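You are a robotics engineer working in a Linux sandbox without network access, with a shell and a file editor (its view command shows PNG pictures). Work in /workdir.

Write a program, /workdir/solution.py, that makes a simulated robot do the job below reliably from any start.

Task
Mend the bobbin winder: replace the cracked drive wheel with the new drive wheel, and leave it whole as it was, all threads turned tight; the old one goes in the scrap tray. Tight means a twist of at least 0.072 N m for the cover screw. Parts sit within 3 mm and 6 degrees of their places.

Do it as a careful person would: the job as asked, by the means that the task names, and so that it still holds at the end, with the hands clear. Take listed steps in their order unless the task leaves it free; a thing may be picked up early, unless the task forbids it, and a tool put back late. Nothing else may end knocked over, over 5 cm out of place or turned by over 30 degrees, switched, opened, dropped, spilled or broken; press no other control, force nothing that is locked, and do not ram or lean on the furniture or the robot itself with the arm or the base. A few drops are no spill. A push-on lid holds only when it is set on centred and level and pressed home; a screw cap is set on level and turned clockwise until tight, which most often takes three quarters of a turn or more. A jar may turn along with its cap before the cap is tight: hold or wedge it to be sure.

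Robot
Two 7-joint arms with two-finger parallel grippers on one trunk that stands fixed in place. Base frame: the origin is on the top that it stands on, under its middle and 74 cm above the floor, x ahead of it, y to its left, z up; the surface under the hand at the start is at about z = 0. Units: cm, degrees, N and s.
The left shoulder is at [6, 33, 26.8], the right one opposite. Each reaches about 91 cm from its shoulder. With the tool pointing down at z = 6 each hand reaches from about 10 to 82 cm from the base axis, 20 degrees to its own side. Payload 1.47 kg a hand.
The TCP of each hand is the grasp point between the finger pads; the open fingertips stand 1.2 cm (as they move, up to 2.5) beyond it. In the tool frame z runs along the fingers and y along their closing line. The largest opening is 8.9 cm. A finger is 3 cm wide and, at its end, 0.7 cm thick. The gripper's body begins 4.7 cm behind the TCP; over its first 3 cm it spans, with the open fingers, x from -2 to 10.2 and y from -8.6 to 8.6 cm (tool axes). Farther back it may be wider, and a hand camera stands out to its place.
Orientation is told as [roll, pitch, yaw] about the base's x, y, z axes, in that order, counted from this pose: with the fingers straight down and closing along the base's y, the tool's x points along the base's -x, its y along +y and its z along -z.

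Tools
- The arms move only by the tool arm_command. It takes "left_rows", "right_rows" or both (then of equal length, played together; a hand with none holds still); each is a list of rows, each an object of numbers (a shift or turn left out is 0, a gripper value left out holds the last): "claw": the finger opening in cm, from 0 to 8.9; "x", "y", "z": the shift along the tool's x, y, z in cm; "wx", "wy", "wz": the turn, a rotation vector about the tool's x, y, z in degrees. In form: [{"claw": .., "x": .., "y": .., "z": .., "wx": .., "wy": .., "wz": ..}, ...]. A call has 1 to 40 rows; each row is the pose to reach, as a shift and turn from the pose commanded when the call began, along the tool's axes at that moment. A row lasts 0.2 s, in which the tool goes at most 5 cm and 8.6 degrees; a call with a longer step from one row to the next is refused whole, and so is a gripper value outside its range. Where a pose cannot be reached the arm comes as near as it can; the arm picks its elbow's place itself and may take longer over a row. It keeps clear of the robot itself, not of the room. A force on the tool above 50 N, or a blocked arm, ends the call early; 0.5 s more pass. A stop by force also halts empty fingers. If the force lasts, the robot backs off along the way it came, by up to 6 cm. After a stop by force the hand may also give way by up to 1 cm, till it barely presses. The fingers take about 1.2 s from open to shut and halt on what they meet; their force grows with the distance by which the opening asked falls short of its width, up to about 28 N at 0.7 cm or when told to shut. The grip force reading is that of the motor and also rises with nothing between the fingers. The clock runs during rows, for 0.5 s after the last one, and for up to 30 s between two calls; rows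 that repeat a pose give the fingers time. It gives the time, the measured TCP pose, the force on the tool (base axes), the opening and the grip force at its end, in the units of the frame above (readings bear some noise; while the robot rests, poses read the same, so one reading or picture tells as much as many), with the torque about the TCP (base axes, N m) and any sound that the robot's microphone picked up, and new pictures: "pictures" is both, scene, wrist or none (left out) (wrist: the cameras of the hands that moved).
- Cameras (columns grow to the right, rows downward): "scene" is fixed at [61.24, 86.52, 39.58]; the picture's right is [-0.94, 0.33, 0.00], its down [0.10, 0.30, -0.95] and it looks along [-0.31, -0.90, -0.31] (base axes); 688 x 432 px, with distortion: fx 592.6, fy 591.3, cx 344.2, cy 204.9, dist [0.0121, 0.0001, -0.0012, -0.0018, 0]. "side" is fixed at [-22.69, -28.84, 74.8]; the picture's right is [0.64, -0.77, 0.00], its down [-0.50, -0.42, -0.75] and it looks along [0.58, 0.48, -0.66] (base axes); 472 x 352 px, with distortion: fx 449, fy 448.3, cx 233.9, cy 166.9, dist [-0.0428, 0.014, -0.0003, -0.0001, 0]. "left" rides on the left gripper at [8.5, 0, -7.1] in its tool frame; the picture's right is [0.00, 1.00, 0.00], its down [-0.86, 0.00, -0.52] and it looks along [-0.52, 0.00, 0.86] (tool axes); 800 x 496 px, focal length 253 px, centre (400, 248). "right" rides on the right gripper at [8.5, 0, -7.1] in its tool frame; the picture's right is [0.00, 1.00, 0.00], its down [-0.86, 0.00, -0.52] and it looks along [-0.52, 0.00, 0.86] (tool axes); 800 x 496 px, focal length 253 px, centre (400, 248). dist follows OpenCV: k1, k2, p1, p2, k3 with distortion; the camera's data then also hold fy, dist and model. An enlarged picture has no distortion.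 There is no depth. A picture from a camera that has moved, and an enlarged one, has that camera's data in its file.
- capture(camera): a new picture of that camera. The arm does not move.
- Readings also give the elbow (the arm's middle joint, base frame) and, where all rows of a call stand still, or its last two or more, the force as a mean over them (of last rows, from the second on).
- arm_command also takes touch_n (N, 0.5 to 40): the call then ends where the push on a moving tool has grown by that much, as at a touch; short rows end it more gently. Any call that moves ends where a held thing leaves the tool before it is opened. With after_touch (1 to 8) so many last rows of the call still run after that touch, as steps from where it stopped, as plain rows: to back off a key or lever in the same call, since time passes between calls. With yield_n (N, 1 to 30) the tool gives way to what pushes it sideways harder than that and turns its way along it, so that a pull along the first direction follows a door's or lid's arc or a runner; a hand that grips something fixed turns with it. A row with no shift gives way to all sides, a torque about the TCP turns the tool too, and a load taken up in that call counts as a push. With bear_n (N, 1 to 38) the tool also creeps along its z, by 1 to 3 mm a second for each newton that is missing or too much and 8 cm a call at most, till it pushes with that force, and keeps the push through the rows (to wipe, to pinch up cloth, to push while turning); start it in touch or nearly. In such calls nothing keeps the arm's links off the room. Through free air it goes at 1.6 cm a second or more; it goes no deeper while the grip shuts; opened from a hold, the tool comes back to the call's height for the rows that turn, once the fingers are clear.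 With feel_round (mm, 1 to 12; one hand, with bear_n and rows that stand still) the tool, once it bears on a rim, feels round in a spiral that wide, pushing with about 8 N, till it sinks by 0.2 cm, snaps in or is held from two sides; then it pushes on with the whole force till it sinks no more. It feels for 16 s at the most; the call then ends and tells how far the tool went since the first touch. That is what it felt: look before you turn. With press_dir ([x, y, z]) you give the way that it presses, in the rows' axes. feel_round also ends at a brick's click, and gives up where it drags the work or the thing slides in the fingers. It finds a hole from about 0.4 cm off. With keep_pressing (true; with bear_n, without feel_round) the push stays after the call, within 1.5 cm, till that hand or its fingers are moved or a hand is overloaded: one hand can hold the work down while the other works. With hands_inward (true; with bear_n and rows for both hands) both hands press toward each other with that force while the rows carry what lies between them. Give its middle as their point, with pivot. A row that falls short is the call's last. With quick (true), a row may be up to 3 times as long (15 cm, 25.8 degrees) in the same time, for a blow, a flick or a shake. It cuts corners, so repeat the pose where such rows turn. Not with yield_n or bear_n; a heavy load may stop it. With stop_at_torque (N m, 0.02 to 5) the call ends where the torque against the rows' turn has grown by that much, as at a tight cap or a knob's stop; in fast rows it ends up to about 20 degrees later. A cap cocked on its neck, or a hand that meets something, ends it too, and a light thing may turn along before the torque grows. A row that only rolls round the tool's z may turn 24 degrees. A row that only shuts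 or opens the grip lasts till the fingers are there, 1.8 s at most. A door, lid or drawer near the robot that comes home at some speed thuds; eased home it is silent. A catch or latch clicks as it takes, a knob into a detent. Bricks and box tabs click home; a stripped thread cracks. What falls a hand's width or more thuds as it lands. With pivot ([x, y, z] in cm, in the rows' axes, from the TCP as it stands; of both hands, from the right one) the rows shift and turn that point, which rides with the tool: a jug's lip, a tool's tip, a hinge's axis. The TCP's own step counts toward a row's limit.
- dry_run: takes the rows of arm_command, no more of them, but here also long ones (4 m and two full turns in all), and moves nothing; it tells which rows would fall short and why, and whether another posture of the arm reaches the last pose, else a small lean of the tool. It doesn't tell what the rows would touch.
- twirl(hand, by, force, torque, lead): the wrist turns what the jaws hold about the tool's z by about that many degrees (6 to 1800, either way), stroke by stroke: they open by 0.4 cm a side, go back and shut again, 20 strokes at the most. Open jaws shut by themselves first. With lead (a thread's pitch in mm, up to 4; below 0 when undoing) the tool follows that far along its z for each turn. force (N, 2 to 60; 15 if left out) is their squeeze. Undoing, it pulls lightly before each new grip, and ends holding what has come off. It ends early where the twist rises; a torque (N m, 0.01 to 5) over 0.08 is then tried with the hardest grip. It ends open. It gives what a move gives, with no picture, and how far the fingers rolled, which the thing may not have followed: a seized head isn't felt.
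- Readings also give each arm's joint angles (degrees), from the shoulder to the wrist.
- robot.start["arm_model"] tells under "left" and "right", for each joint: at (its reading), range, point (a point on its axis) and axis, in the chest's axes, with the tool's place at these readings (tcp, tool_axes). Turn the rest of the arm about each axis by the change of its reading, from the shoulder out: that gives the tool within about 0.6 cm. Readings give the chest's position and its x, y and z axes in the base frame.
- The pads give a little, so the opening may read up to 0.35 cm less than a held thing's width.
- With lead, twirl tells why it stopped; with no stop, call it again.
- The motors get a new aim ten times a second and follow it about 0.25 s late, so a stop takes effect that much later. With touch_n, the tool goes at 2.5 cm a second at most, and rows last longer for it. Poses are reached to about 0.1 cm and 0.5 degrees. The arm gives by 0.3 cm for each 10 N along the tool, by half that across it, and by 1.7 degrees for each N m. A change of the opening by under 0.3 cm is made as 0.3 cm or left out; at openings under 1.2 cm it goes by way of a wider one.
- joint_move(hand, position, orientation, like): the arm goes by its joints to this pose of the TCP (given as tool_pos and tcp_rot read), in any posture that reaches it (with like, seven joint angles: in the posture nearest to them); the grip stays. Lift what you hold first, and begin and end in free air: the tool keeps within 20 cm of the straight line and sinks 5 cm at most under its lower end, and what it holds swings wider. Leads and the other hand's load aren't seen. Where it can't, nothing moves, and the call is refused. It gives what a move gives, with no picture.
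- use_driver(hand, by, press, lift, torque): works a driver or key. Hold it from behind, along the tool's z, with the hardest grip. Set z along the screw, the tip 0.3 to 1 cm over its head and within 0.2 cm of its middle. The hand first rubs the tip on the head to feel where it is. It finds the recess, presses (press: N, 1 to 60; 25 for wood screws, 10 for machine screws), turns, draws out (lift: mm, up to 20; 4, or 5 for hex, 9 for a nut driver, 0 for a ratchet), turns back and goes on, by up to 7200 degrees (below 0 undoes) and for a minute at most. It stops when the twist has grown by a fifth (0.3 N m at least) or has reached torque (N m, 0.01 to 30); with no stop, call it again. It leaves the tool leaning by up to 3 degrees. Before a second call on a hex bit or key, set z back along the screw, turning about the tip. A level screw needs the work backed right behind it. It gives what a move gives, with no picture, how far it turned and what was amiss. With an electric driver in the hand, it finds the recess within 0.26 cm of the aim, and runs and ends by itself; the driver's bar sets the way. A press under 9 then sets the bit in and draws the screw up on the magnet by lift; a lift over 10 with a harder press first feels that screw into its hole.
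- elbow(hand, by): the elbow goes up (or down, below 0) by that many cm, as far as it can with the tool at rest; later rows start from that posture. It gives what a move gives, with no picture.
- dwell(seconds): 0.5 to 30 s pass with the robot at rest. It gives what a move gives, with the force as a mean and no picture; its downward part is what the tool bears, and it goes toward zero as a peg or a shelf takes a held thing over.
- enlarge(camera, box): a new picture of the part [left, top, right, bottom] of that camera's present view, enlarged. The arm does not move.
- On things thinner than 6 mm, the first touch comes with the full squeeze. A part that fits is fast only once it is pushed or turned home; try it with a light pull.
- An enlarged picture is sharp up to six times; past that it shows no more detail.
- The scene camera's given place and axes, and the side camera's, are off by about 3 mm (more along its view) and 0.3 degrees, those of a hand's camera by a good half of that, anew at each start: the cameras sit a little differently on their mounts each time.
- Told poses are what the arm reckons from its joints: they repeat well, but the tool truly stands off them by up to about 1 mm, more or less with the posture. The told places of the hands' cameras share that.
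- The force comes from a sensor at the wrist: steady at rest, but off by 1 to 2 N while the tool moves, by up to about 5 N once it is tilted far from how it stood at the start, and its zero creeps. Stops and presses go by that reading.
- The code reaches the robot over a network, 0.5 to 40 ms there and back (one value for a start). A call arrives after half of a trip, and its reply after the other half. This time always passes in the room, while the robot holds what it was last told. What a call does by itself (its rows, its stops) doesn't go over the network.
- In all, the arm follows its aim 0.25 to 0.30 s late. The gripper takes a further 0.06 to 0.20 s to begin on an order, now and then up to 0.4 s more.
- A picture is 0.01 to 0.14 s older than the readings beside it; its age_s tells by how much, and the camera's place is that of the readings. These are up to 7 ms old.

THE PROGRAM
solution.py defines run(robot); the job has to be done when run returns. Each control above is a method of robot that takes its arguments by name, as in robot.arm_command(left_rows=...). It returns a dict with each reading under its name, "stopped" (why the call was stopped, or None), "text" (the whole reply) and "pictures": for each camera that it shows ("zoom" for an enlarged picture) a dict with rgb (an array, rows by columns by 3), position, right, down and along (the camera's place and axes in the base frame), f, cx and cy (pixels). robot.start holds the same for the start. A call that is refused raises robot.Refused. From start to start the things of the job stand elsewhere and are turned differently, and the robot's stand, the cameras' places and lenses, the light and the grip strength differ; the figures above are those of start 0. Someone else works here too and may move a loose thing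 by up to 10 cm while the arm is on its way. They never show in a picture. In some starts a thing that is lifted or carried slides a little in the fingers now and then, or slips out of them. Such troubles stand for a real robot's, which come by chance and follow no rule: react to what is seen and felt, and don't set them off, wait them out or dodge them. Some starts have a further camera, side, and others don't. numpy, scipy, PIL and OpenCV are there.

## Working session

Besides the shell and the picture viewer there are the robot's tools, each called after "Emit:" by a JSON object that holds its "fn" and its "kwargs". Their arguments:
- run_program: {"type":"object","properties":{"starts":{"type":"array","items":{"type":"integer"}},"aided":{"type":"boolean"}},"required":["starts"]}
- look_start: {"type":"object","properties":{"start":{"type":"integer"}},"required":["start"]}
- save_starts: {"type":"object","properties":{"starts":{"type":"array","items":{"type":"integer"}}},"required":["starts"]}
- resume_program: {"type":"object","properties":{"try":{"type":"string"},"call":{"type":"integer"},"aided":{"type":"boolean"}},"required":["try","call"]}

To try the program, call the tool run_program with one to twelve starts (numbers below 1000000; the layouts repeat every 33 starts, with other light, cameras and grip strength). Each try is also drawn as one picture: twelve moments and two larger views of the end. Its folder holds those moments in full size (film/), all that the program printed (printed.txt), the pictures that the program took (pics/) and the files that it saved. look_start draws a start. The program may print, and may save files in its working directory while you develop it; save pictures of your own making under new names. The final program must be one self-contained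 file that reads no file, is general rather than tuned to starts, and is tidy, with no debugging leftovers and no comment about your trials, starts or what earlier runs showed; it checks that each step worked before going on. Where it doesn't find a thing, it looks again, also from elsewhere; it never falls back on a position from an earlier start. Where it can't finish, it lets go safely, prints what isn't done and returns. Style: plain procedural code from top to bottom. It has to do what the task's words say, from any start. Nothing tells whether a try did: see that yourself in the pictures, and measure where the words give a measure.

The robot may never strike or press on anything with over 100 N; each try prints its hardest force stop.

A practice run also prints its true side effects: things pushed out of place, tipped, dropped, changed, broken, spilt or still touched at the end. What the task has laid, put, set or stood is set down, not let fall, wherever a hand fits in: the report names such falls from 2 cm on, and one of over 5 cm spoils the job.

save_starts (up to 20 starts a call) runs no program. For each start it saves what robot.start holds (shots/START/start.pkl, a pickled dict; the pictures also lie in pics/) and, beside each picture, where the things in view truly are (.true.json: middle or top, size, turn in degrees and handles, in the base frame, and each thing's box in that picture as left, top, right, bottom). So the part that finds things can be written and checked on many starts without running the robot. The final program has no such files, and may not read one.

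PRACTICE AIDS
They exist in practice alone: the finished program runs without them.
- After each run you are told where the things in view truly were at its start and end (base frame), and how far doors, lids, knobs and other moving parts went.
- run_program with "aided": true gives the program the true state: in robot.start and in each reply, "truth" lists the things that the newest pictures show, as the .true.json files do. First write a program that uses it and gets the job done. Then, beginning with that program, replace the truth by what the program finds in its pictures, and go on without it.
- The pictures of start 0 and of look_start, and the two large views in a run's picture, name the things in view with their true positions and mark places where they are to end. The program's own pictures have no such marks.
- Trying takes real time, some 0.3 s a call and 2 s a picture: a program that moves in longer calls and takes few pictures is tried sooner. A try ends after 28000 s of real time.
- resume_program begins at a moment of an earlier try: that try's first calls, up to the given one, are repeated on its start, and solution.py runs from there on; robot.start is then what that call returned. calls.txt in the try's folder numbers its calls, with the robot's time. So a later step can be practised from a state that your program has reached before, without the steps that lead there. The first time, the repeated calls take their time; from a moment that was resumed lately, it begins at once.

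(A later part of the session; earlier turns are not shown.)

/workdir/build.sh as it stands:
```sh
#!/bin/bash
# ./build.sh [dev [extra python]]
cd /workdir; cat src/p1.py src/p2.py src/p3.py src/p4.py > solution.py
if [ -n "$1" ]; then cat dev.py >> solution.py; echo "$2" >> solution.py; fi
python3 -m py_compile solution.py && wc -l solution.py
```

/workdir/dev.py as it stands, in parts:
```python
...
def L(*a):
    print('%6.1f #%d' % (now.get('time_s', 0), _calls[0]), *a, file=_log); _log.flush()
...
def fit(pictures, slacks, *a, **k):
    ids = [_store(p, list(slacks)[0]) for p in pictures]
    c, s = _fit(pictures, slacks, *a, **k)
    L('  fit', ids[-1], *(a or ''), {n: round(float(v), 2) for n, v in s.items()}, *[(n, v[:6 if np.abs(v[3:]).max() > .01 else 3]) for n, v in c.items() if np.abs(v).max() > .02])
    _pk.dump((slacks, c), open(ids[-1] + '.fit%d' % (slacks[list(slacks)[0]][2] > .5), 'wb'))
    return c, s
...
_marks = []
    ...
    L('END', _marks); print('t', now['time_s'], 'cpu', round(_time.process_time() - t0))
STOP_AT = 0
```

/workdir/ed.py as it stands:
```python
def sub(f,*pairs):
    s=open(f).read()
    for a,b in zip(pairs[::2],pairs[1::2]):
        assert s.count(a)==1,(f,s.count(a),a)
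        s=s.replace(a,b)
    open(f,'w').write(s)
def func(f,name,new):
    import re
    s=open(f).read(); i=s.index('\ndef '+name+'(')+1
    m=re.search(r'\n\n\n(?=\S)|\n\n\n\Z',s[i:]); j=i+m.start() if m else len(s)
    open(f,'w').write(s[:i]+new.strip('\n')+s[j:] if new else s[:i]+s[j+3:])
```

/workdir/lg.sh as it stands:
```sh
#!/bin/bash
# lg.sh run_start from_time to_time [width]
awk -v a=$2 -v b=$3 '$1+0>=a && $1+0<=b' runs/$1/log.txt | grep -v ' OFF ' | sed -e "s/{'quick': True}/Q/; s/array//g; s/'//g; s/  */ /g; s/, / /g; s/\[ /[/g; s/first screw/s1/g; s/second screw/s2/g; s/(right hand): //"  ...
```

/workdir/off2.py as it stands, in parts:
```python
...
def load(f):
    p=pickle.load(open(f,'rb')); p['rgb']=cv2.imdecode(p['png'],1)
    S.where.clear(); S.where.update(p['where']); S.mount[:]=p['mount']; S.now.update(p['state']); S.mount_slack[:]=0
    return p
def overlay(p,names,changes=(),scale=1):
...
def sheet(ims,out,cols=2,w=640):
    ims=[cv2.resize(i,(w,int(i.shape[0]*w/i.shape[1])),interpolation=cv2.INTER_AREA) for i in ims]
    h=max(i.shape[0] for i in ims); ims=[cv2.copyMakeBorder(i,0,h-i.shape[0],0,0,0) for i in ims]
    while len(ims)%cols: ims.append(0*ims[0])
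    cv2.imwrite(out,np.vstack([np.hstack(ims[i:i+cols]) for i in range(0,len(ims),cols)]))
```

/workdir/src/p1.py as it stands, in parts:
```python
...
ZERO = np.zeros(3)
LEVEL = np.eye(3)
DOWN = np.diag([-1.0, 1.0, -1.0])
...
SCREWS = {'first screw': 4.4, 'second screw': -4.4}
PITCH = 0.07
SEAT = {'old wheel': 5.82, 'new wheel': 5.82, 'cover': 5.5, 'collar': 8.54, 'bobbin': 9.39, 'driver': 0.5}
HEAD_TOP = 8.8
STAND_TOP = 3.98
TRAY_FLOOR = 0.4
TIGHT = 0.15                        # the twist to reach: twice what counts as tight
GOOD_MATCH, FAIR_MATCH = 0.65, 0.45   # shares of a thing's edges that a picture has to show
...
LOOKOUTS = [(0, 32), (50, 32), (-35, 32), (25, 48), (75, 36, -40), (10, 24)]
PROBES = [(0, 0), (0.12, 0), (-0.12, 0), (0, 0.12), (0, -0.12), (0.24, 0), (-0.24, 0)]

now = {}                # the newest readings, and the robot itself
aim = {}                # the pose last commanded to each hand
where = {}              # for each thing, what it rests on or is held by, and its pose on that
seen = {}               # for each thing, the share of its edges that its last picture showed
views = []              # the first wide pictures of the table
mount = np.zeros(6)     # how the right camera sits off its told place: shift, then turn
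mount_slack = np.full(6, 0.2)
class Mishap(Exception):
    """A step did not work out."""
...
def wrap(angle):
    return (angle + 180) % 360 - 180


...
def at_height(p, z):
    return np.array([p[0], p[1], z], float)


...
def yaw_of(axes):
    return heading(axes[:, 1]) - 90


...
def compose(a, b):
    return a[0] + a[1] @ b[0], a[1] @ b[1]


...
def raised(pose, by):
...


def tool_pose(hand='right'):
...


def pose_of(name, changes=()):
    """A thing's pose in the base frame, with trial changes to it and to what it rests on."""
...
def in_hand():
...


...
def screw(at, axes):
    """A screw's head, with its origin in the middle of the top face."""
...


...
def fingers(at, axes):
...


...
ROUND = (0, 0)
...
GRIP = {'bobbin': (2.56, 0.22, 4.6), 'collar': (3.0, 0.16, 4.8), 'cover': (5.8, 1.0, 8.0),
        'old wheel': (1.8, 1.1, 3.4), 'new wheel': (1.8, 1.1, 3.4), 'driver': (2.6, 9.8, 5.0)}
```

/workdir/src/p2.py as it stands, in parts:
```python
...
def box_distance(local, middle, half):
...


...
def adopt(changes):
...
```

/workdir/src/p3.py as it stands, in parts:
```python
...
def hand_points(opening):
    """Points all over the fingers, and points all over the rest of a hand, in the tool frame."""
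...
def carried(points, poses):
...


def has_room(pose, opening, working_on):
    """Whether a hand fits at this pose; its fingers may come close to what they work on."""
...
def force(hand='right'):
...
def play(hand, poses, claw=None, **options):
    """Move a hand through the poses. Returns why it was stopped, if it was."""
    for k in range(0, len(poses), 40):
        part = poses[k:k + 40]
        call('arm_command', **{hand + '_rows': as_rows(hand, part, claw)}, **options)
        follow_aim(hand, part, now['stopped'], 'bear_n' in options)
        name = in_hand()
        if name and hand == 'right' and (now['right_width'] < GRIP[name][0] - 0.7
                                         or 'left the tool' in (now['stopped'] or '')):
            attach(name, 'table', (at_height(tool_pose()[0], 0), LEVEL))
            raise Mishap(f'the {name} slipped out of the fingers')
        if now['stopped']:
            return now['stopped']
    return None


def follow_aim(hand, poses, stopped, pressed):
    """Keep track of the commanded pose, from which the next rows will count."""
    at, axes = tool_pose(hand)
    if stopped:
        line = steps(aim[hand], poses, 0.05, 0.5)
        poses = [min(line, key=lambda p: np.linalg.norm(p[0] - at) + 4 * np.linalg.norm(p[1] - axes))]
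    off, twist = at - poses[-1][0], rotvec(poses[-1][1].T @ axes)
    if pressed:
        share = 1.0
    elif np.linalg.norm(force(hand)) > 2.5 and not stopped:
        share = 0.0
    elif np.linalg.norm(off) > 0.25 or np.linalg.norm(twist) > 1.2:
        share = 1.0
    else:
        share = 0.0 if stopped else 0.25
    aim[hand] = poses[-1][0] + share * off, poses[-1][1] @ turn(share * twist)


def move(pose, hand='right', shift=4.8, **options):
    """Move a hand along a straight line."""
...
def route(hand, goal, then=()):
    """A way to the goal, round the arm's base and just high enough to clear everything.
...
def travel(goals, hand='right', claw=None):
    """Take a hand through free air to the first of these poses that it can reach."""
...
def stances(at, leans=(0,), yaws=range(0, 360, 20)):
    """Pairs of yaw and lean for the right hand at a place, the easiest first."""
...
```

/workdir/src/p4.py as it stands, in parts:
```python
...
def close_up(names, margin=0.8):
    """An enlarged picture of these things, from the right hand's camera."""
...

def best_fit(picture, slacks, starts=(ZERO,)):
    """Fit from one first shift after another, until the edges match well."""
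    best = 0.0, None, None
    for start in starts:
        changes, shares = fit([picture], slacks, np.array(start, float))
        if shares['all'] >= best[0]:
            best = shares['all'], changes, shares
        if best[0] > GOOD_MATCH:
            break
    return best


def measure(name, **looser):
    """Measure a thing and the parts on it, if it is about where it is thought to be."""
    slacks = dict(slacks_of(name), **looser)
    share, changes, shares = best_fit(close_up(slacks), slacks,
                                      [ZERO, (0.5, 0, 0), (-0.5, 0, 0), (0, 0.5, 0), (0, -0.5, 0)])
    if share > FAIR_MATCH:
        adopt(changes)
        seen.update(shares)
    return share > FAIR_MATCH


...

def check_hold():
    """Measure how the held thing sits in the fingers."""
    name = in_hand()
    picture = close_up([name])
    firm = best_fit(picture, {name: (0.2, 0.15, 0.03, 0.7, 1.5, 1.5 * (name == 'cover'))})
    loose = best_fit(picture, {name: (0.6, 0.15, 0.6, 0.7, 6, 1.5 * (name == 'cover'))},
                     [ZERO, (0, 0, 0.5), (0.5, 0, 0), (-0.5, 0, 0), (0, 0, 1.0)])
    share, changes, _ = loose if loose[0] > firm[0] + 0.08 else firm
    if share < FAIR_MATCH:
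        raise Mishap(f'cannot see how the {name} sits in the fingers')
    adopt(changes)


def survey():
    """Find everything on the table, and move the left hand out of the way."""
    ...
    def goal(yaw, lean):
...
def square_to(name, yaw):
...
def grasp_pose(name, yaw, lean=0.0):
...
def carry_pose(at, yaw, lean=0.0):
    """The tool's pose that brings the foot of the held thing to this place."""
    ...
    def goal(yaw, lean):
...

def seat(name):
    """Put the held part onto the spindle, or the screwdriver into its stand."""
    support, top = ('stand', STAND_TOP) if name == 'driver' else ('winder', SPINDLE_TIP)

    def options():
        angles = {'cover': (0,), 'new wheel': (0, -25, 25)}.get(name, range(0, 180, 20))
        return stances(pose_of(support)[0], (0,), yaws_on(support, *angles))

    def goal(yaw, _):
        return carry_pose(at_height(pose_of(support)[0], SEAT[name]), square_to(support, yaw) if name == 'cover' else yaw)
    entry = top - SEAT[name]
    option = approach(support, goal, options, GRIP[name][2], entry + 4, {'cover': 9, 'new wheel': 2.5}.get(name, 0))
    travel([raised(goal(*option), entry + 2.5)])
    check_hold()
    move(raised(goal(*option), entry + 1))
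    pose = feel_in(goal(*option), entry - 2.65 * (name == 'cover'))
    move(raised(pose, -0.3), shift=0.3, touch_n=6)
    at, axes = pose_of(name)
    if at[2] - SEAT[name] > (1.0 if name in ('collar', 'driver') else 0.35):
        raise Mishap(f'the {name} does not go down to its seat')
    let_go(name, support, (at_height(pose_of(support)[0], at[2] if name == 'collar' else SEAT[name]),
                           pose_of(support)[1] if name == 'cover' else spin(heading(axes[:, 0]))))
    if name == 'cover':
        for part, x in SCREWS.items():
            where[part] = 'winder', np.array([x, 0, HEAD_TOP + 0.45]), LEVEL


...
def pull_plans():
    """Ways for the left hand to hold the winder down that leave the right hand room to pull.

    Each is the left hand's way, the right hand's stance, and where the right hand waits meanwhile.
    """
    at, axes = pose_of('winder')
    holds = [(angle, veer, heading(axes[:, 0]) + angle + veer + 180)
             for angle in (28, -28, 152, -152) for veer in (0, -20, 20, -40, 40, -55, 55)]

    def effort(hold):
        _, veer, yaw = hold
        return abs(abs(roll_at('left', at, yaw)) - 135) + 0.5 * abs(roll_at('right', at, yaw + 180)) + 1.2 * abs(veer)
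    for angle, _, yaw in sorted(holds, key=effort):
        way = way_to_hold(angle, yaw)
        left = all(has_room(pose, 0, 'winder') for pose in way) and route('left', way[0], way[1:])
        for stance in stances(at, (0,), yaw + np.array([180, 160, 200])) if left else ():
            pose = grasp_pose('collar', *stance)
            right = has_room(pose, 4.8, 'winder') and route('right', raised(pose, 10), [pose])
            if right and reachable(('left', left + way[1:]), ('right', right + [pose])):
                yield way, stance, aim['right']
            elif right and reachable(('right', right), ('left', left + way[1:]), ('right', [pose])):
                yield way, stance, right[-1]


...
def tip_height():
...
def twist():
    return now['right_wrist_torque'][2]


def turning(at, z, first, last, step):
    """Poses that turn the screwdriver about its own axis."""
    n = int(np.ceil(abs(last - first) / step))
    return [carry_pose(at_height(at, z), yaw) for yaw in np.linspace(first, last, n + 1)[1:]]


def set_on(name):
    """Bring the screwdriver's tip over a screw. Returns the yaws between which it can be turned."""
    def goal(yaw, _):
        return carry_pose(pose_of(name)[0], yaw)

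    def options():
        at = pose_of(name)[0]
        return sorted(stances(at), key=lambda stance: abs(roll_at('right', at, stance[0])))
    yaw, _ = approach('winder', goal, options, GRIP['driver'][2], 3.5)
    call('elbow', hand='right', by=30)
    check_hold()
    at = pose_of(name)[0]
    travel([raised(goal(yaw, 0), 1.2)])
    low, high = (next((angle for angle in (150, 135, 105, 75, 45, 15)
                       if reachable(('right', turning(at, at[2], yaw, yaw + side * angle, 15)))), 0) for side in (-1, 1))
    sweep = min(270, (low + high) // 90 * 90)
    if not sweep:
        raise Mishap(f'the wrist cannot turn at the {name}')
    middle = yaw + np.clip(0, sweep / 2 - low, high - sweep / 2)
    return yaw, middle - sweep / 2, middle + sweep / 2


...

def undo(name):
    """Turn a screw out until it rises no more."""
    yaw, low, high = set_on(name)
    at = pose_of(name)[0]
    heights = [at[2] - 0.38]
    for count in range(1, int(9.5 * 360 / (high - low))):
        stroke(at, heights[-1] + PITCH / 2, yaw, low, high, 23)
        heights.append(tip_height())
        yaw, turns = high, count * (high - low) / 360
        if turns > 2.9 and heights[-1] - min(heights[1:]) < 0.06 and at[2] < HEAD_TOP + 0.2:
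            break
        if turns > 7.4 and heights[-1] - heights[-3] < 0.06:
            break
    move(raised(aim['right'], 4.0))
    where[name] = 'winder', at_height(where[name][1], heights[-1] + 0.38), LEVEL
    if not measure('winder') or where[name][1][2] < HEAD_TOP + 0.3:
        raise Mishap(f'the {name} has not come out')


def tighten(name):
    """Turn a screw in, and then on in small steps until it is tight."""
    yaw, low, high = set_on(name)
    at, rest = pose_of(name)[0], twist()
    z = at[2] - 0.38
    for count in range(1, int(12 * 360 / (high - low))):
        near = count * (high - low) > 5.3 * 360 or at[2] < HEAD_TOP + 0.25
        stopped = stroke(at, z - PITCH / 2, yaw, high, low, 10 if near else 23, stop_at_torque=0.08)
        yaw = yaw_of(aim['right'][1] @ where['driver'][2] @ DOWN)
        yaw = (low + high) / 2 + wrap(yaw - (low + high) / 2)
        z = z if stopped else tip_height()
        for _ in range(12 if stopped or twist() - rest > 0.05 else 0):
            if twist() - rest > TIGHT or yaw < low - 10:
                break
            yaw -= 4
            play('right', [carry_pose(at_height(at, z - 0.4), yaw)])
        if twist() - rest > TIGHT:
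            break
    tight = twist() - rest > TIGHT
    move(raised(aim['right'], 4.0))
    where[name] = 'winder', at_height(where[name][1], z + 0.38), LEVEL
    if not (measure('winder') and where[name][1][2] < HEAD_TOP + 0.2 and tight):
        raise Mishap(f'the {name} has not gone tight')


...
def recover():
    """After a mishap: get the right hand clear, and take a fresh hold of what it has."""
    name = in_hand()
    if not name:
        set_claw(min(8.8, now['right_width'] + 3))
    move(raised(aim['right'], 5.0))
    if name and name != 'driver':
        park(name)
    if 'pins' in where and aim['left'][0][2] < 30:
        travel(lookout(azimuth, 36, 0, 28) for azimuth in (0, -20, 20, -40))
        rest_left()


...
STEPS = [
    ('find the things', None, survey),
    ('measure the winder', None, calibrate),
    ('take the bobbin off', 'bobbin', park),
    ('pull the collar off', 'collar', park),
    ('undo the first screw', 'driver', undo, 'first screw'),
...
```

View /workdir/v/a.png

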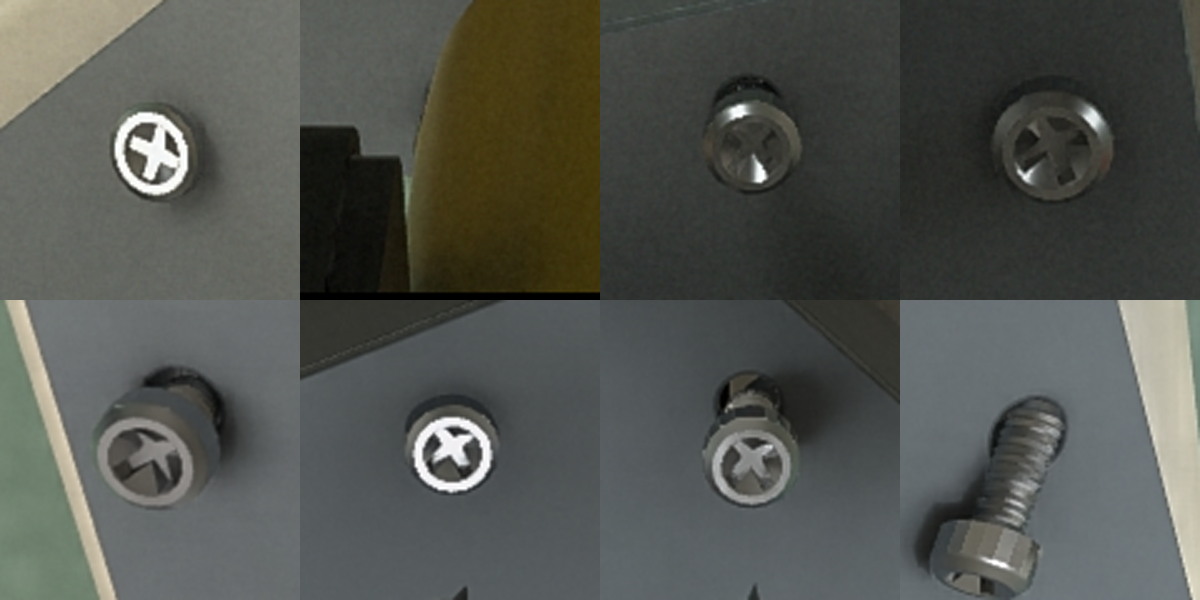

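```bash
cd /workdir && cat > tmp.py <<'EOF'
from ed import *
sub('src/p1.py',"PROBES = [(0, 0), (0.12, 0), (-0.12, 0), (0, 0.12), (0, -0.12), (0.24, 0), (-0.24, 0)]",
"PROBES = [0.055 * k ** 0.5 * np.array([np.cos(2.4 * k), np.sin(2.4 * k), 0]) for k in range(2, 22)]",
"HEAD_TOP = 8.8\n","HEAD_TIGHT, HEAD_FREE = 8.8, 9.25    # heights of a screw's top\nRECESS = 0.36\n",
"seen = {}               # for each thing, the share of its edges that its last picture showed\n","")
s=open('src/p4.py').read().replace('HEAD_TOP + 0.45','HEAD_FREE').replace('HEAD_TOP','HEAD_TIGHT').replace("        seen.update(shares)\n",""); open('src/p4.py','w').write(s)
sub('src/p3.py',"""        follow_aim(hand, part, now['stopped'], 'bear_n' in options)
""","""        stopped = now['stopped']
        if not stopped and 'bear_n' not in options and np.linalg.norm(tool_pose(hand)[0] - part[-1][0]) > 1.6:
            stopped = 'the arm fell short'
        follow_aim(hand, part, stopped, 'bear_n' in options)
""","""(now['right_width'] < GRIP[name][0] - 0.7
                                         or 'left the tool' in (now['stopped'] or '')):""","""(now['right_width'] < GRIP[name][0] - 0.7 or 'left the tool' in str(stopped)):""",
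"""        if now['stopped']:
            return now['stopped']
""","""        if stopped:
            return stopped
""")
func('src/p4.py','best_fit','''
def best_fit(picture, slacks, starts, enough=GOOD_MATCH):
    """Fit from one first shift after another, until the edges match well. Returns the share and the changes."""
    best = 0.0, None
    for start in starts:
        changes, shares = fit([picture], slacks, np.array(start, float))
        if shares['all'] > best[0]:
            best = shares['all'], changes
        if best[0] > enough:
            break
    return best
''')
sub('src/p4.py',"""    share, changes, shares = best_fit(close_up(slacks), slacks,
                                      [ZERO, (0.5, 0, 0), (-0.5, 0, 0), (0, 0.5, 0), (0, -0.5, 0)])""",
"""    share, changes = best_fit(close_up(slacks), slacks, [ZERO, (0.5, 0, 0), (-0.5, 0, 0), (0, 0.5, 0), (0, -0.5, 0)])""")
func('src/p4.py','check_hold','''
def check_hold():
    """Measure how the held thing sits in the fingers."""
    name = in_hand()
    picture, yaw = close_up([name]), 1.5 * (name == 'cover')
    shifts = [(x, 0, z) for x in (0, 0.4, -0.4) for z in (0, -0.25, 0.25, -0.55, 0.55, 1.0)]
    share, changes = best_fit(picture, {name: (0.6, 0.15, 0.6, 0.7, 6, yaw)}, shifts, 0.88)
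    if name != 'driver':
        firm = best_fit(picture, {name: (0.2, 0.15, 0.03, 0.7, 1.5, yaw)}, [ZERO])
        share, changes = firm if firm[0] > share - 0.06 else (share, changes)
    if share < FAIR_MATCH:
        raise Mishap(f'cannot see how the {name} sits in the fingers')
    adopt(changes)
''')
func('src/p4.py','feel_in','''
def feel_in(goal, slack):
    """Lower the held thing to within the slack of its goal; where it catches, try a little to the side."""
    pose, caught_at, probes = goal, np.inf, []
    while move(pose, shift=0.15, touch_n=3) and aim['right'][0][2] > goal[0][2] + slack:
        z = aim['right'][0][2]
        if z < caught_at - 0.8:
            caught_at, probes = z, [pose[0] + offset for offset in PROBES]
        if not probes:
            raise Mishap(f'the {in_hand()} does not go into its place')
        pose = probes.pop(0), goal[1]
        move((at_height(pose[0], z + 0.5), goal[1]))
    return pose
''')
sub('src/p4.py',"""    move(raised(goal(*option), entry + 1))
    pose = feel_in(goal(*option), entry - 2.65 * (name == 'cover'))
    move(raised(pose, -0.3), shift=0.3, touch_n=6)
""","""    move(raised(goal(*option), entry + 1))
    pose = lower_cover(goal(*option)) if name == 'cover' else feel_in(goal(*option), 1.2)
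    move(raised(pose, -0.3), shift=0.2, touch_n=7)
""","def seat(name):",'''def lower_cover(goal):
    return feel_in(goal, 0.75)


def seat(name):''')
sub('src/p4.py',"""        for stance in stances(at, (0,), yaw + np.array([180, 160, 200])) if left else ():
            pose = grasp_pose('collar', *stance)
            right = has_room(pose, 4.8, 'winder') and route('right', raised(pose, 10), [pose])
""","""        for stance in stances(at, (0,), yaw + np.arange(140, 221, 10)) if left else ():
            pose = grasp_pose('collar', *stance)
            left_tips = (carried(hand_points(0)[0], way[3:]) - pose[0]) @ pose[1]
            right = (box_distance(left_tips, ROUND, (1.5, 3.3)).min() > 0.45 and has_room(pose, 4.8, 'winder')
                     and route('right', raised(pose, 10), [pose]))
""")
func('src/p4.py','stroke','''
def tip_pose(at, z, yaw):
    return carry_pose(at_height(at, z), yaw)


def ease_off(at, z, yaw):
    """Turn back until the twist is gone, because a twisted bit sticks in the screw. Returns the new yaw."""
    for _ in range(12):
        if abs(twist()) < 0.035:
            break
        yaw += 3 * np.sign(twist())
        play('right', [tip_pose(at, z - 0.3, yaw)])
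    return yaw


def stroke(at, z, yaw, first, last, step, **options):
    """Lift the tip, turn back to the first yaw, press the tip into the screw and turn it to the last."""
    yaw = ease_off(at, z, yaw)
    if play('right', [tip_pose(at, z + 0.8, yaw)] * 2 + turning(at, z + 0.8, yaw, first, 23), quick=True):
        raise Mishap('the screwdriver caught on something')
    down = [tip_pose(at, z + 0.2, first), tip_pose(at, z - 0.33, first)]
    return play('right', down + turning(at, z - 0.33, first, last, step), quick=True, **options)


def draw_out(name, at, z, yaw):
    """Take the screwdriver off a screw. Returns whether the screw's head is up, going by where the tip was."""
    pressed = tool_pose()
    move(tip_pose(at, z + 0.1, ease_off(at, z, yaw)))
    if move(raised(aim['right'], 3.5), shift=0.5, touch_n=6):
        raise Mishap(f'the screwdriver sticks in the {name}')
    check_hold()
    top = compose(pressed, where['driver'][1:])[0][2] + RECESS - pose_of('winder')[0][2]
    is_up = top > (HEAD_TIGHT + HEAD_FREE) / 2
    where[name] = 'winder', np.array([SCREWS[name], 0, HEAD_FREE if is_up else HEAD_TIGHT]), LEVEL
    return is_up
''')
func('src/p4.py','undo','''
def undo(name):
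    """Turn a screw out until it rises no more."""
    yaw, low, high = set_on(name)
    at = pose_of(name)[0]
    heights = [at[2] - RECESS]
    for count in range(1, int(10.5 * 360 / (high - low))):
        stroke(at, heights[-1] + PITCH / 2, yaw, low, high, 23)
        heights.append(tip_height())
        yaw = high
        if count * (high - low) > 7.4 * 360 and heights[-1] - heights[-3] < 0.06:
            break
    if not draw_out(name, at, heights[-1], yaw):
        raise Mishap(f'the {name} has not come out')
''')
func('src/p4.py','tighten','''
def tighten(name):
    """Turn a screw in, and then on in small steps until it is tight."""
    yaw, low, high = set_on(name)
    at = pose_of(name)[0]
    z = at[2] - RECESS
    for count in range(1, int(13 * 360 / (high - low))):
        near = count * (high - low) > 5.3 * 360 or now['mishaps']
        stopped = stroke(at, z - PITCH / 2, yaw, high, low, 8 if near else 23, stop_at_torque=0.08)
        yaw = yaw_of(aim['right'][1] @ where['driver'][2] @ DOWN)
        yaw = (low + high) / 2 + wrap(yaw - (low + high) / 2)
        z = z if stopped else tip_height()
        for _ in range(15 if stopped or twist() > 0.05 else 0):
            if twist() > TIGHT or yaw < low - 10:
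                break
            yaw -= 3
            play('right', [tip_pose(at, z - 0.4, yaw)])
        if twist() > TIGHT:
            break
    tight = twist() > TIGHT
    if draw_out(name, at, z, yaw) or not tight:
        raise Mishap(f'the {name} has not gone tight')
''')
sub('src/p4.py',"""    return now['right_wrist_torque'][2]
""","""    return now['right_wrist_torque'][2] - now['twist at rest']
""","""    travel([raised(goal(yaw, 0), 1.2)])
""","""    travel([raised(goal(yaw, 0), 1.2)])
    now['twist at rest'] = now['right_wrist_torque'][2]
""","return [carry_pose(at_height(at, z), yaw) for yaw","return [tip_pose(at, z, yaw) for yaw",
"    move(raised(aim['right'], 5.0))\n    if name and","    move(raised(aim['right'], 5.0), touch_n=10)\n    if name and")
sub('dev.py',"STOP_AT = 0\n","""STOP_AT = 0
def resume(folder, step):
    global STEPS
    import glob
    st = _pk.load(open('/workdir/runs/%s/step%02d.state' % (folder, step), 'rb'))
    where.update(st['where']); mount[:] = st['mount']; aim.update(st['aim']); mount_slack[:] = 0
    for f in sorted(glob.glob('/workdir/runs/%s/00[1-5]_wide.pkl' % folder)):
        p = _pk.load(open(f, 'rb')); p['rgb'] = cv2.imdecode(p['png'], 1); views.append(p)
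    _marks.extend([0] * step); STEPS = STEPS[step:]
""")
EOF
python3 tmp.py; cat > exp2.py <<'EOF'
def lower_cover(goal):
    def tr(): return [(t['centre'], t['tilt']) for t in now['truth'] if 'cover' in t['name'] and 'centre' in t]
    def align():
        for part in SCREWS: where[part] = ('cover', *where[part][1:])
        slacks = {'winder': (0.15, 0.15, 0.01, 0, 0, 0.5), 'cover': (0.05, 0.05, 0.02, 0.3, 0.5, 0.5), **{s: (0.07, 0.07, 0.01, 0, 0, 0) for s in SCREWS}}
        share, changes = best_fit(close_up(['cover', *SCREWS]), slacks, [ZERO]); return changes
    pose = feel_in(raised(goal, 1.25), 0.3)
    adopt(align())
    w = pose_of('winder'); yaw = square_to('winder', yaw_of(goal[1]))
    def at(dx, dy, z): return carry_pose(at_height(w[0] + w[1] @ [dx, dy, 0], z), yaw)
    def rel(): return [((pose_of(s)[0] - w[0]) @ w[1]) for s in ('cover', *SCREWS)]
    for dx, dy in [(0, 0), (.1, 0), (-.1, 0), (0, .1), (0, -.1), (.16, 0), (-.16, 0), (0, .16), (0, -.16), (0, 0)]:
        move(at(dx, dy, 7.0)); move(at(dx, dy, 6.7), shift=0.15); align(); L('EXP up', dx, dy, rel(), tr())
        r = move(at(dx, dy, 6.18), shift=0.1, touch_n=3); align(); L('EXP dn', dx, dy, rel(), tr(), force(), r)
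        if move(at(dx, dy, 6.7), shift=0.1, touch_n=3): L('EXP stuck'); raise ValueError
    for z in (6.12, 6.06, 6.0, 5.94, 5.88, 5.8, 5.6):
        r = move(at(0, 0, z), shift=0.1, touch_n=3); align(); L('EXP z', z, rel(), tr(), force(), r)
        r = move(at(0, 0, 6.5), shift=0.1, touch_n=3); align(); L('EXP lifted', rel(), tr(), force(), r)
        if r: break
    raise ValueError
resume('025_start0', 10)
EOF
./build.sh dev "$(cat exp2.py)"
```

```text
1405 solution.py
```

Emit:
{"fn": "resume_program", "kwargs": {"try": "025_start0", "call": 220, "aided": true}}

```text
start 0: the program ran to its end; ended at 375 s after 56 calls; force stops 0; side effects: bw hood is still touched; picture: runs/026_start0/film.png
truly, at the start (base frame, cm): bobbin winder middle [18.6, 1.2, 5.5], turned -88.0 degrees; new drive wheel middle [41.3, 9.1, 1.1], turned -4.0 degrees; wheel cover middle [18.5, 4.2, 6.9], turned -88.0 degrees; bobbin middle [18.5, 4.2, 10.0], turned -88.0 degrees; cover screw middle [18.4, 8.6, 8.0], turned -88.0 degrees; bobbin collar middle [18.5, 4.2, 9.0], turned -88.0 degrees; scrap top [35.8, 27.7, 0.4], turned -109.0 degrees; leaflet middle [56.7, 11.9, 13.3], turned -93.0 degrees; scrap tray middle [35.8, 27.7, 1.1], turned -109.0 degrees; cross screwdriver middle [34.1, -24.1, 7.8], turned -90.0 degrees
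truly, at the end (base frame, cm): bobbin winder middle [18.5, 1.2, 5.5], turned -88.0 degrees; new drive wheel middle [18.4, 4.2, 6.9], turned 2.0 degrees; wheel cover middle [18.5, 4.1, 7.6], turned -89.0 degrees; bobbin middle [33.5, 0.2, 0.6], turned -107.0 degrees; cover screw middle [18.9, 8.4, 8.7], turned -43.0 degrees; cover screw middle [18.6, -0.2, 8.6], turned 37.0 degrees; bobbin collar middle [31.6, 9.1, 0.5], turned 108.0 degrees; cracked drive wheel middle [35.7, 27.7, 1.5], turned -96.0 degrees; scrap top [35.8, 27.7, 0.4], turned -109.0 degrees; scrap tray middle [35.8, 27.7, 1.1], turned -109.0 degrees; cross screwdriver middle [33.9, -24.1, 7.8], turned -64.0 degrees; leaflet middle [56.7, 11.9, 13.3], turned -93.0 degrees
(*step)
  File "solution.py", line 1257, in attempt
    return action(*filter(None, [part or thing]))
  File "solution.py", line 1025, in seat
    pose = lower_cover(goal(*option)) if name == 'cover' else feel_in(goal(*option), 1.2)
           ~~~~~~~~~~~^^^^^^^^^^^^^^^
  File "solution.py", line 1399, in lower_cover
    if move(at(dx, dy, 6.7), shift=0.1, touch_n=3): L('EXP stuck'); raise ValueError
                                                                    ^^^^^^^^^^^^^^^^
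ValueError

t 374.8 cpu 3
```

```bash
cd /workdir && ./lg.sh 026_start0 330 400 300 | sed 's/measured winder.*//' | cut -c1-290
```

```text
 331.0 #13 r 11 Q [18.68 -4.71 18.08] [0.0 -0.2 -88.8] F [-0.1 -0.2 -0.7] T 0.0 w 5.8 el 53 J7 -5 (held ([18.72 -4.73 14.97])) 
 331.0 #14 fit 002_winder [0. 0. 0.] {winder: 0.7 new wheel: 1.0 all: 0.85} (winder ([0.02 0.02 0.  -0.  0.  -0.68])) (new wheel ([0.02 -0.03 -0. ]))
 331.0 #14 
 332.1 #16 r 2 Q [18.61 4.45 16.6] [0.1 0.1 -89.5] F [-0.3 -0.3 -0.7] T -0.01 w 5.8 el 56 J7 -10 (held ([18.65 4.44 13.49])) 
 332.1 #17 fit 003_cover [0. 0. 0.] {cover: 0.95 all: 0.95} (cover ([-0.06 -0.04 0.01 -0.07 -0.04 0.1 ]))
 332.1 #17 fit 003_cover [0. 0. 0.] {cover: 0.94 all: 0.94} (cover ([-0.06 -0.04 0.01 -0.07 -0.04 0.1 ]))
 333.0 #18 r 1 [18.65 4.34 15.08] [0.1 0.2 -89.6] F [-0.4 -0.1 -0.8] T -0.01 w 5.8 el 56 J7 -10 (held ([18.65 4.28 11.97])) 
 340.6 #19 r 35 {touch_n: 3} [18.64 4.35 9.87] [0.1 0.2 -89.5] F [0.0 -0.2 -0.5] T -0.01 w 5.8 el 56 J7 -16 (held ([18.64 4.29 6.76])) 
 340.6 #20 fit 004_winder [0. 0. 0.] {winder: 0.78 cover: 0.94 s1: 0.91 s2: 0.75 all: 0.87} (winder ([-0.04 -0.11 0. ])) (cover ([0.01 0.01 -0.01 -0.04 -0.14 0.07])) (s1 ([0.08 -0.06 0. ])) (s2 ([0.  -0.06 0. ]))
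 341.4 #21 r 1 [18.59 4.21 10.16] [-0.4 0.4 -89.0] F [-0.3 -0.1 -0.7] T -0.01 w 5.8 el 56 J7 -17 (held ([18.58 4.17 7.06])) 
 342.6 #22 r 3 [18.59 4.21 9.77] [-0.4 0.3 -89.0] F [0.0 0.0 -0.5] T 0.0 w 5.8 el 56 J7 -17 (held ([18.58 4.16 6.67])) 
 342.6 #23 fit 005_winder [0. 0. 0.] {winder: 0.85 cover: 0.94 s1: 0.93 s2: 0.78 all: 0.89} (cover ([0.03 -0.01 -0.01 -0.04 0.06 -0.06])) (s1 ([0.03 -0.01 0. ]))
 342.6 #23 EXP up 0 0 [([-0.02 0.03 6.65]) ([4.46 0.01 9.95]) ([-4.42 -0.04 9.96])] [([18.6 4.2 8.1] 0) ([18.4 8.6 9.2] 0) ([18.6 -0.3 9.1] 0)]
 344.5 #24 r 6 {touch_n: 3} [18.49 4.28 9.28] [-0.1 0.4 -89.4] F [0.1 -0.2 -0.4] T 0.0 w 5.8 el 56 J7 -17 (held ([18.5  4.24 6.18])) 
 344.5 #25 fit 006_winder [0. 0. 0.] {winder: 0.73 cover: 0.93 s1: 0.7 s2: 0.56 all: 0.77} (winder ([-0.05 -0.05 0. ])) (cover ([-0.01 0.01 -0.01 0.05 -0.08 -0.08])) (s1 ([0.04 0.01 0. ])) (s2 ([0.03 0.07 0. ]))
 344.5 #25 EXP dn 0 0 [([-0.1  -0.05 6.16]) ([4.39 -0.12 9.46]) ([-4.49 -0.11 9.47])] [([18.5 4.2 7.6] 0) ([18.4 8.6 8.7] 1) ([18.5 -0.2 8.9] 27)] [0.1 -0.2 -0.4] None
 346.4 #26 r 6 {touch_n: 3} [18.5 4.21 9.77] [-0.2 0.4 -89.4] F [0.0 -0.2 -0.7] T 0.0 w 5.8 el 56 J7 -16 (held ([18.5  4.17 6.67])) 
 347.2 #27 r 1 [18.55 4.05 10.16] [-0.2 0.4 -89.3] F [-0.2 -0.4 -0.8] T -0.01 w 5.8 el 56 J7 -15 (held ([18.55 4.01 7.06])) 
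 348.3 #28 r 3 [18.56 4.09 9.85] [-0.2 0.3 -89.4] F [0.0 -0.2 -0.7] T -0.02 w 5.8 el 56 J7 -16 (held ([18.56 4.04 6.75])) 
 348.3 #29 fit 007_winder [0. 0. 0.] {winder: 0.76 cover: 0.94 s1: 0.76 s2: 0.78 all: 0.84} (cover ([-0.01 0.  -0.  -0.01 -0.  -0.12])) (s1 ([-0.02 0.09 -0. ])) (s2 ([0.02 0.03 0. ]))
 348.3 #29 EXP up 0.1 0 [([0.1  0.01 6.73]) ([4.58 -0.06 10.03]) ([-4.3  -0.04 10.03])] [([18.5 4.1 8.2] 0) ([18.4 8.4 9.3] 0) ([18.6 -0.4 9.2] 0)]
 350.2 #30 r 6 {touch_n: 3} [18.59 4.12 9.28] [-0.2 0.3 -89.4] F [0.1 0.0 -0.6] T 0.0 w 5.8 el 56 J7 -17 (held ([18.59 4.07 6.18])) 
 350.2 #31 fit 008_winder [0. 0. 0.] {winder: 0.8 cover: 0.94 s1: 0.61 s2: 0.56 all: 0.77} (winder ([0.02 -0.06 0. ])) (cover ([0.01 0.  0.01 -0.04 0.01 -0.11])) (s1 ([-0.06 0.05 -0. ])) (s2 ([0.04 -0.02 0. ]))
 350.2 #31 EXP dn 0.1 0 [([0.07 0.04 6.16]) ([4.55 -0.03 9.46]) ([-4.33 -0.01 9.46])] [([18.6 4.1 7.6] 0) ([18.4 8.6 8.7] 0) ([18.6 -0.2 8.6] 0)] [0.1 0. -0.6] None
 352.1 #32 r 6 {touch_n: 3} [18.57 4.1 9.79] [-0.2 0.3 -89.4] F [-0.1 -0.3 -0.6] T -0.01 w 5.8 el 56 J7 -16 (held ([18.57 4.05 6.69])) 
 352.9 #33 r 1 [18.51 4.3 10.1] [-0.2 0.4 -89.4] F [0.0 -0.2 -0.9] T -0.01 w 5.8 el 56 J7 -16 (held ([18.51 4.26 7. ])) 
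 354.0 #34 r 3 [18.55 4.32 9.83] [-0.2 0.3 -89.3] F [-0.1 -0.3 -0.6] T -0.01 w 5.8 el 56 J7 -16 (held ([18.55 4.27 6.73])) 
 354.0 #35 fit 009_winder [0. 0. 0.] {winder: 0.8 cover: 0.95 s1: 0.67 s2: 0.56 all: 0.79} (cover ([0.01 0.01 0.  -0.03 0.04 -0.04])) (s1 ([-0.07 0.04 -0. ])) (s2 ([0.04 -0.02 0. ]))
 354.0 #35 EXP up -0.1 0 [([-0.13 0.  6.71]) ([4.35 -0.06 10.01]) ([-4.53 -0.05 10.01])] [([18.5 4.3 8.2] 0) ([18.4 8.8 9.2] 0) ([18.6 0.0 9.2] 0)]
 355.9 #36 r 6 {touch_n: 3} [18.54 4.27 9.27] [-0.2 0.4 -89.4] F [-0.2 -0.3 -0.6] T 0.01 w 5.8 el 56 J7 -17 (held ([18.54 4.23 6.17])) 
 355.9 #37 fit 010_winder [0. 0. 0.] {winder: 0.75 cover: 0.93 s1: 0.83 s2: 0.7 all: 0.83} (winder ([-0.06 -0.04 0. ])) (cover ([0.01 0.01 0.  -0.02 -0.09 -0.11])) (s1 ([0.02 0.08 0. ])) (s2 ([0.02 -0.  0. ]))
 355.9 #37 EXP dn -0.1 0 [([-0.09 -0.01 6.15]) ([4.4  -0.07 9.45]) ([-4.48 -0.05 9.46])] [([18.5 4.3 7.6] 0) ([18.4 8.6 8.7] 0) ([18.6 -0.2 8.6] 0)] [-0.2 -0.3 -0.6] None
 357.8 #38 r 6 {touch_n: 3} [18.58 4.32 9.8] [-0.2 0.4 -89.4] F [0.1 -0.3 -0.8] T -0.01 w 5.8 el 56 J7 -16 (held ([18.58 4.28 6.7 ])) 
 358.6 #39 r 1 [18.68 4.16 10.1] [-0.1 0.0 -89.2] F [-0.3 -0.4 -0.7] T 0.0 w 5.8 el 56 J7 -16 (held ([18.69 4.1  7. ])) 
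 359.7 #40 r 3 [18.65 4.21 9.81] [0.0 0.0 -89.1] F [0.1 -0.2 -0.7] T 0.0 w 5.8 el 56 J7 -16 (held ([18.66 4.15 6.71])) 
 359.7 #41 fit 011_winder [0. 0. 0.] {winder: 0.66 cover: 0.93 s1: 0.83 s2: 0.57 all: 0.79} (cover ([0.02 -0.04 0.03 -0.03 0.  -0.11])) (s1 ([-0.01 0.08 0. ]))
 359.7 #41 EXP up 0 0.1 [([-0.  0.11 6.69]) ([4.46 0.06 10.02]) ([-4.42 0.03 9.97])] [([18.6 4.2 8.1] 0) ([18.4 8.5 9.2] 0) ([18.7 -0.3 9.2] 0)]
 361.6 #42 r 6 {touch_n: 3} [18.63 4.23 9.3] [0.0 0.0 -89.2] F [0.1 0.0 -0.6] T -0.01 w 5.8 el 56 J7 -18 (held ([18.64 4.17 6.2 ])) 
 361.6 #43 fit 012_winder [0. 0. 0.] {winder: 0.63 cover: 0.93 s1: 0.89 s2: 0.68 all: 0.81} (winder ([-0.05 0.  0. ])) (cover ([0.  -0.01 0.01 0.02 0.04 -0.16])) (s1 ([-0.05 0.04 -0. ])) (s2 ([-0.02 -0.04 0. ]))
 361.6 #43 EXP dn 0 0.1 [([-0.02 0.09 6.18]) ([4.44 0.03 9.51]) ([-4.44 0.02 9.46])] [([18.6 4.2 7.6] 0) ([18.4 8.6 8.7] 0) ([18.7 -0.2 8.7] 0)] [0.1 0. -0.6] None
 363.6 #44 r 6 {touch_n: 3} [18.61 4.21 9.83] [-0.1 0.0 -89.2] F [0.0 -0.1 -0.5] T -0.02 w 5.8 el 56 J7 -16 (held ([18.62 4.15 6.73])) 
 364.3 #45 r 1 [18.49 4.18 10.11] [0.0 0.0 -89.1] F [0.0 -0.2 -0.7] T -0.01 w 5.8 el 56 J7 -16 (held ([18.5  4.12 7.01])) 
 365.4 #46 r 3 [18.45 4.19 9.85] [0.1 0.4 -89.2] F [0.0 -0.4 -0.7] T 0.0 w 5.8 el 56 J7 -16 (held ([18.47 4.15 6.75])) 
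 365.4 #47 fit 013_winder [0. 0. 0.] {winder: 0.76 cover: 0.91 s1: 0.81 s2: 0.84 all: 0.85} (cover ([0.01 -0.01 0.01 -0.04 0.02 -0.04])) (s1 ([-0.07 -0.02 -0. ])) (s2 ([-0.04 -0.04 -0. ]))
 365.4 #47 EXP up 0 -0.1 [([-0.01 -0.08 6.73]) ([4.48 -0.15 10.03]) ([-4.4  -0.16 10.04])] [([18.4 4.2 8.2] 0) ([18.2 8.6 9.2] 0) ([18.4 -0.2 9.2] 0)]
 367.8 #48 r 6 {touch_n: 3} [18.54 4.13 9.22] [0.2 0.4 -89.4] F [2.7 -1.4 -0.9] T -0.11 w 5.8 el 56 J7 -16 (held ([18.56 4.09 6.12])) stopped in row 6 TOUCH 
 367.8 #49 fit 014_winder [0. 0. 0.] {winder: 0.78 cover: 0.94 s1: 0.48 s2: 0.43 all: 0.72} (winder ([-0.06 0.  -0. ])) (cover ([0.01 0.  0.02 0.02 0.15 0.12])) (s1 ([0.  -0.04 -0. ]))
 367.8 #49 EXP dn 0 -0.1 [([0.05 0.01 6.1 ]) ([4.54 -0.08 9.4 ]) ([-4.34 -0.06 9.41])] [([18.5 4.1 7.5] 0) ([18.9 8.5 8.6] 1) ([18.6 -0.2 8.8] 17)] [2.7 -1.4 -0.9] stopped in row 6 the force on the tool changed by as much as was asked; the commanded pose now lies on the rows line as far al
 369.7 #50 r 6 {touch_n: 3} [18.38 4.14 9.71] [0.1 0.4 -89.1] F [0.0 -0.1 -0.7] T -0.01 w 5.8 el 56 J7 -15 (held ([18.4  4.1  6.61])) 
 370.5 #51 r 1 [18.55 4.06 10.11] [0.1 0.5 -89.2] F [-0.1 -0.1 -0.7] T -0.01 w 5.8 el 56 J7 -15 (held ([18.57 4.02 7.01])) 
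 371.6 #52 r 3 [18.49 4.06 9.77] [0.0 0.3 -89.2] F [-0.2 2.4 -0.2] T -0.01 w 5.8 el 56 J7 -16 (held ([18.5  4.01 6.67])) 
 371.6 #53 fit 015_winder [0. 0. 0.] {winder: 0.83 cover: 0.97 s1: 0.52 s2: 0.48 all: 0.75} (winder ([-0.06 0.02 -0. ])) (cover ([0.03 0.02 -0.02 0.02 0.13 0.05])) (s1 ([-0.05 0.04 -0. ]))
 371.6 #53 EXP up 0.16 0 [([0.13 -0.05 6.65]) ([4.61 -0.11 9.95]) ([-4.27 -0.12 9.95])] [([18.5 4.1 8.1] 0) ([18.9 8.4 9.2] 1) ([18.6 -0.2 9.2] 0)]
 373.6 #54 r 6 {touch_n: 3} [18.55 4.07 9.31] [0.0 0.3 -89.2] F [0.5 2.4 0.3] T -0.04 w 5.8 el 56 J7 -17 (held ([18.56 4.02 6.21])) 
 373.6 #55 fit 016_winder [0. 0. 0.] {winder: 0.71 cover: 0.92 s1: 0.65 s2: 0.57 all: 0.76} (winder ([-0.08 -0.02 0. ])) (cover ([0.02 -0.02 -0.01 -0.  0.24 0.04])) (s1 ([-0.05 0.08 -0. ]))
 373.6 #55 EXP dn 0.16 0 [([0.12 0.01 6.19]) ([4.6  -0.05 9.49]) ([-4.28 -0.06 9.49])] [([18.5 4.1 7.7] 0) ([18.9 8.4 8.7] 1) ([18.6 -0.2 8.7] 2)] [0.5 2.4 0.3] None
 374.8 #56 r 6 {touch_n: 3} [18.55 4.08 9.27] [0.1 0.3 -89.2] F [0.0 1.8 -0.9] T -0.01 w 5.8 el 56 J7 -17 (held ([18.57 4.03 6.17])) stopped in row 3 TOUCH 
 374.8 #56 EXP stuck
 374.8 #56 Traceback (most recent call last):
 374.8 #56 END [0 0 0 0 0 0 0 0 0 0 317]
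```

```bash
cd /workdir
cat > t3.py <<'EOF'
from off2 import *
ims=[]
for f in ['005','006']:
    p=load(f'runs/026_start0/{f}_winder.pkl'); sl,c=pickle.load(open(f'runs/026_start0/{f}_winder.fit0','rb'))
    ims.append(overlay(p,list(sl),c)); print(p['f'])
sheet(ims,'v/a.png',2,800)
EOF
python3 t3.py
```

```text
494.4
494.4
```

View /workdir/v/a.png

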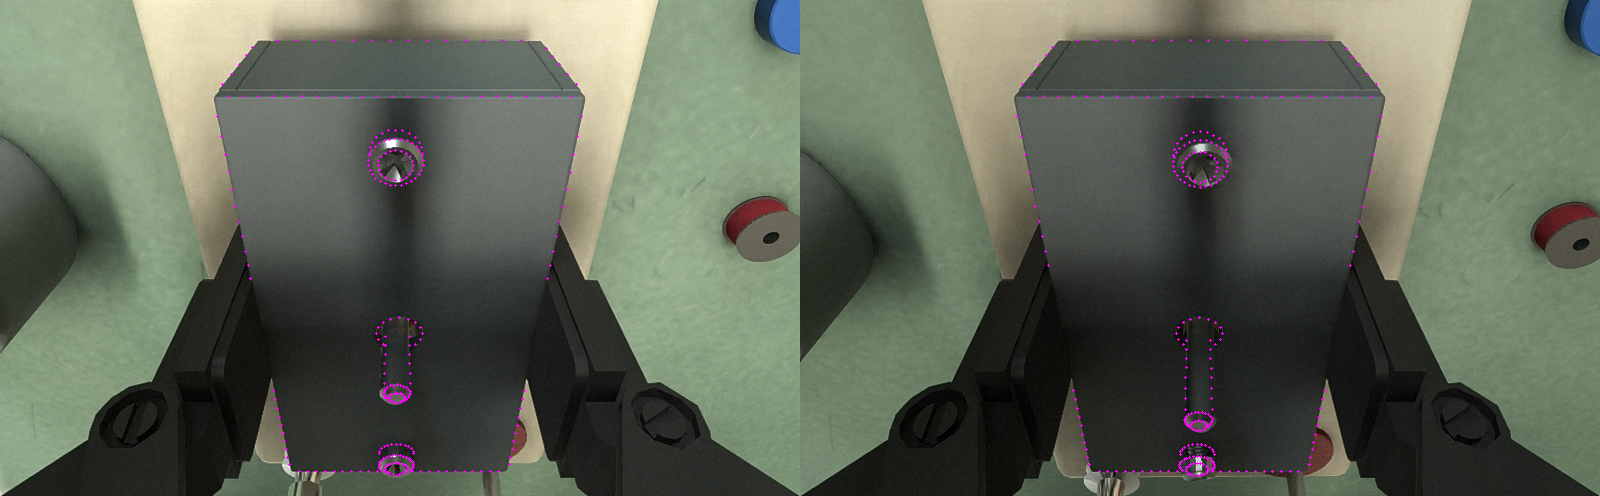

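```bash
cd /workdir && grep -A8 "STEP cover seat" runs/025_start0/log.txt | grep -v "^ *[0-9.]* #[0-9]* *r " | cut -c1-150; grep "fit.*winder" runs/025_start0/log.txt | sed -n '9,13p' | cut -c1-230; cat > t3.py <<'EOF'
from off2 import *
ims=[]
for f in ['026_start0/002','025_start0/028']:
    p=load(f'runs/{f}_winder.pkl'); sl,c=pickle.load(open(f'runs/{f}_winder.fit0','rb'))
    ims.append(overlay(p,list(sl),c)); print(p['f'])
sheet(ims,'v/a.png',2,800)
EOF
ls runs/025_start0/02[5-9]*pkl; python3 t3.py
```

```text
 317.1 #220 STEP cover seat ()
 320.5 #224   fit 026_cover [0. 0. 0.] {'cover': 0.94, 'first screw': 0.84, 'second screw': 0.63, 'all': 0.85} ('cover', array([-0.1 ,  0.02, -0.02,  
 320.5 #224   measured cover True [ 49.45 -22.77  -0.02] -160.3 [3.38, 3.31] [('eel cover', [49.5, -22.8, 1.5], -160.0, 0), ('ver screw', [53.6, -21.2
  96.8 #88   fit 012_winder [0. 0. 0.] {'winder': 0.72, 'old wheel': 0.0, 'cover': 0.81, 'first screw': 0.68, 'second screw': 0.77, 'all': 0.76} ('winder', array([ 0.04,  0.09,  0.01, -0.  ,  0.  , -0.26])) ('cover', array([ 0.01,
 166.8 #116   fit 014_winder [0. 0. 0.] {'winder': 0.59, 'old wheel': 0.0, 'cover': 0.91, 'first screw': 0.84, 'second screw': 0.89, 'all': 0.83} ('winder', array([-0.02, -0.05,  0.  ,  0.  ,  0.  ,  0.17])) ('cover', array([-0.01
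 169.7 #120   fit 015_winder [0. 0. 0.] {'winder': 0.74, 'old wheel': 0.0, 'cover': 0.95, 'first screw': 0.0, 'second screw': 0.79, 'all': 0.85} ('winder', array([-0.03,  0.03, -0.  , -0.  ,  0.  , -0.12])) ('cover', array([ 0.02,
 239.0 #148   fit 017_winder [0. 0. 0.] {'winder': 0.67, 'old wheel': 0.0, 'cover': 0.76, 'first screw': 0.87, 'second screw': 0.83, 'all': 0.77} ('winder', array([-0.04, -0.05, -0.01,  0.  ,  0.  ,  0.04])) ('cover', array([-0.02
 254.9 #165   fit 020_winder [0. 0. 0.] {'winder': 0.56, 'old wheel': 0.0, 'cover': 0.87, 'first screw': 0.9, 'second screw': 0.92, 'all': 0.82} ('winder', array([0.05, 0.04, 0.  , 0.  , 0.  , 0.09])) ('cover', array([ 0.01,  0.  
runs/025_start0/025_new_wheel.pkl
runs/025_start0/026_cover.pkl
runs/025_start0/027_winder.pkl
runs/025_start0/028_cover.pkl
runs/025_start0/029_stand.pkl
678.8Traceback (most recent call last):
  File "/workdir/t3.py", line 4, in <module>
    p=load(f'runs/{f}_winder.pkl'); sl,c=pickle.load(open(f'runs/{f}_winder.fit0','rb'))
  File "/workdir/off2.py", line 7, in load
    p=pickle.load(open(f,'rb')); p['rgb']=cv2.imdecode(p['png'],1)
                  ~~~~^^^^^^^^
FileNotFoundError: [Errno 2] No such file or directory: 'runs/025_start0/028_winder.pkl'
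```

```bash
cd /workdir && sed -i 's#025_start0/028#025_start0/027#' t3.py && python3 t3.py
```

```text
678.8
681.9
```

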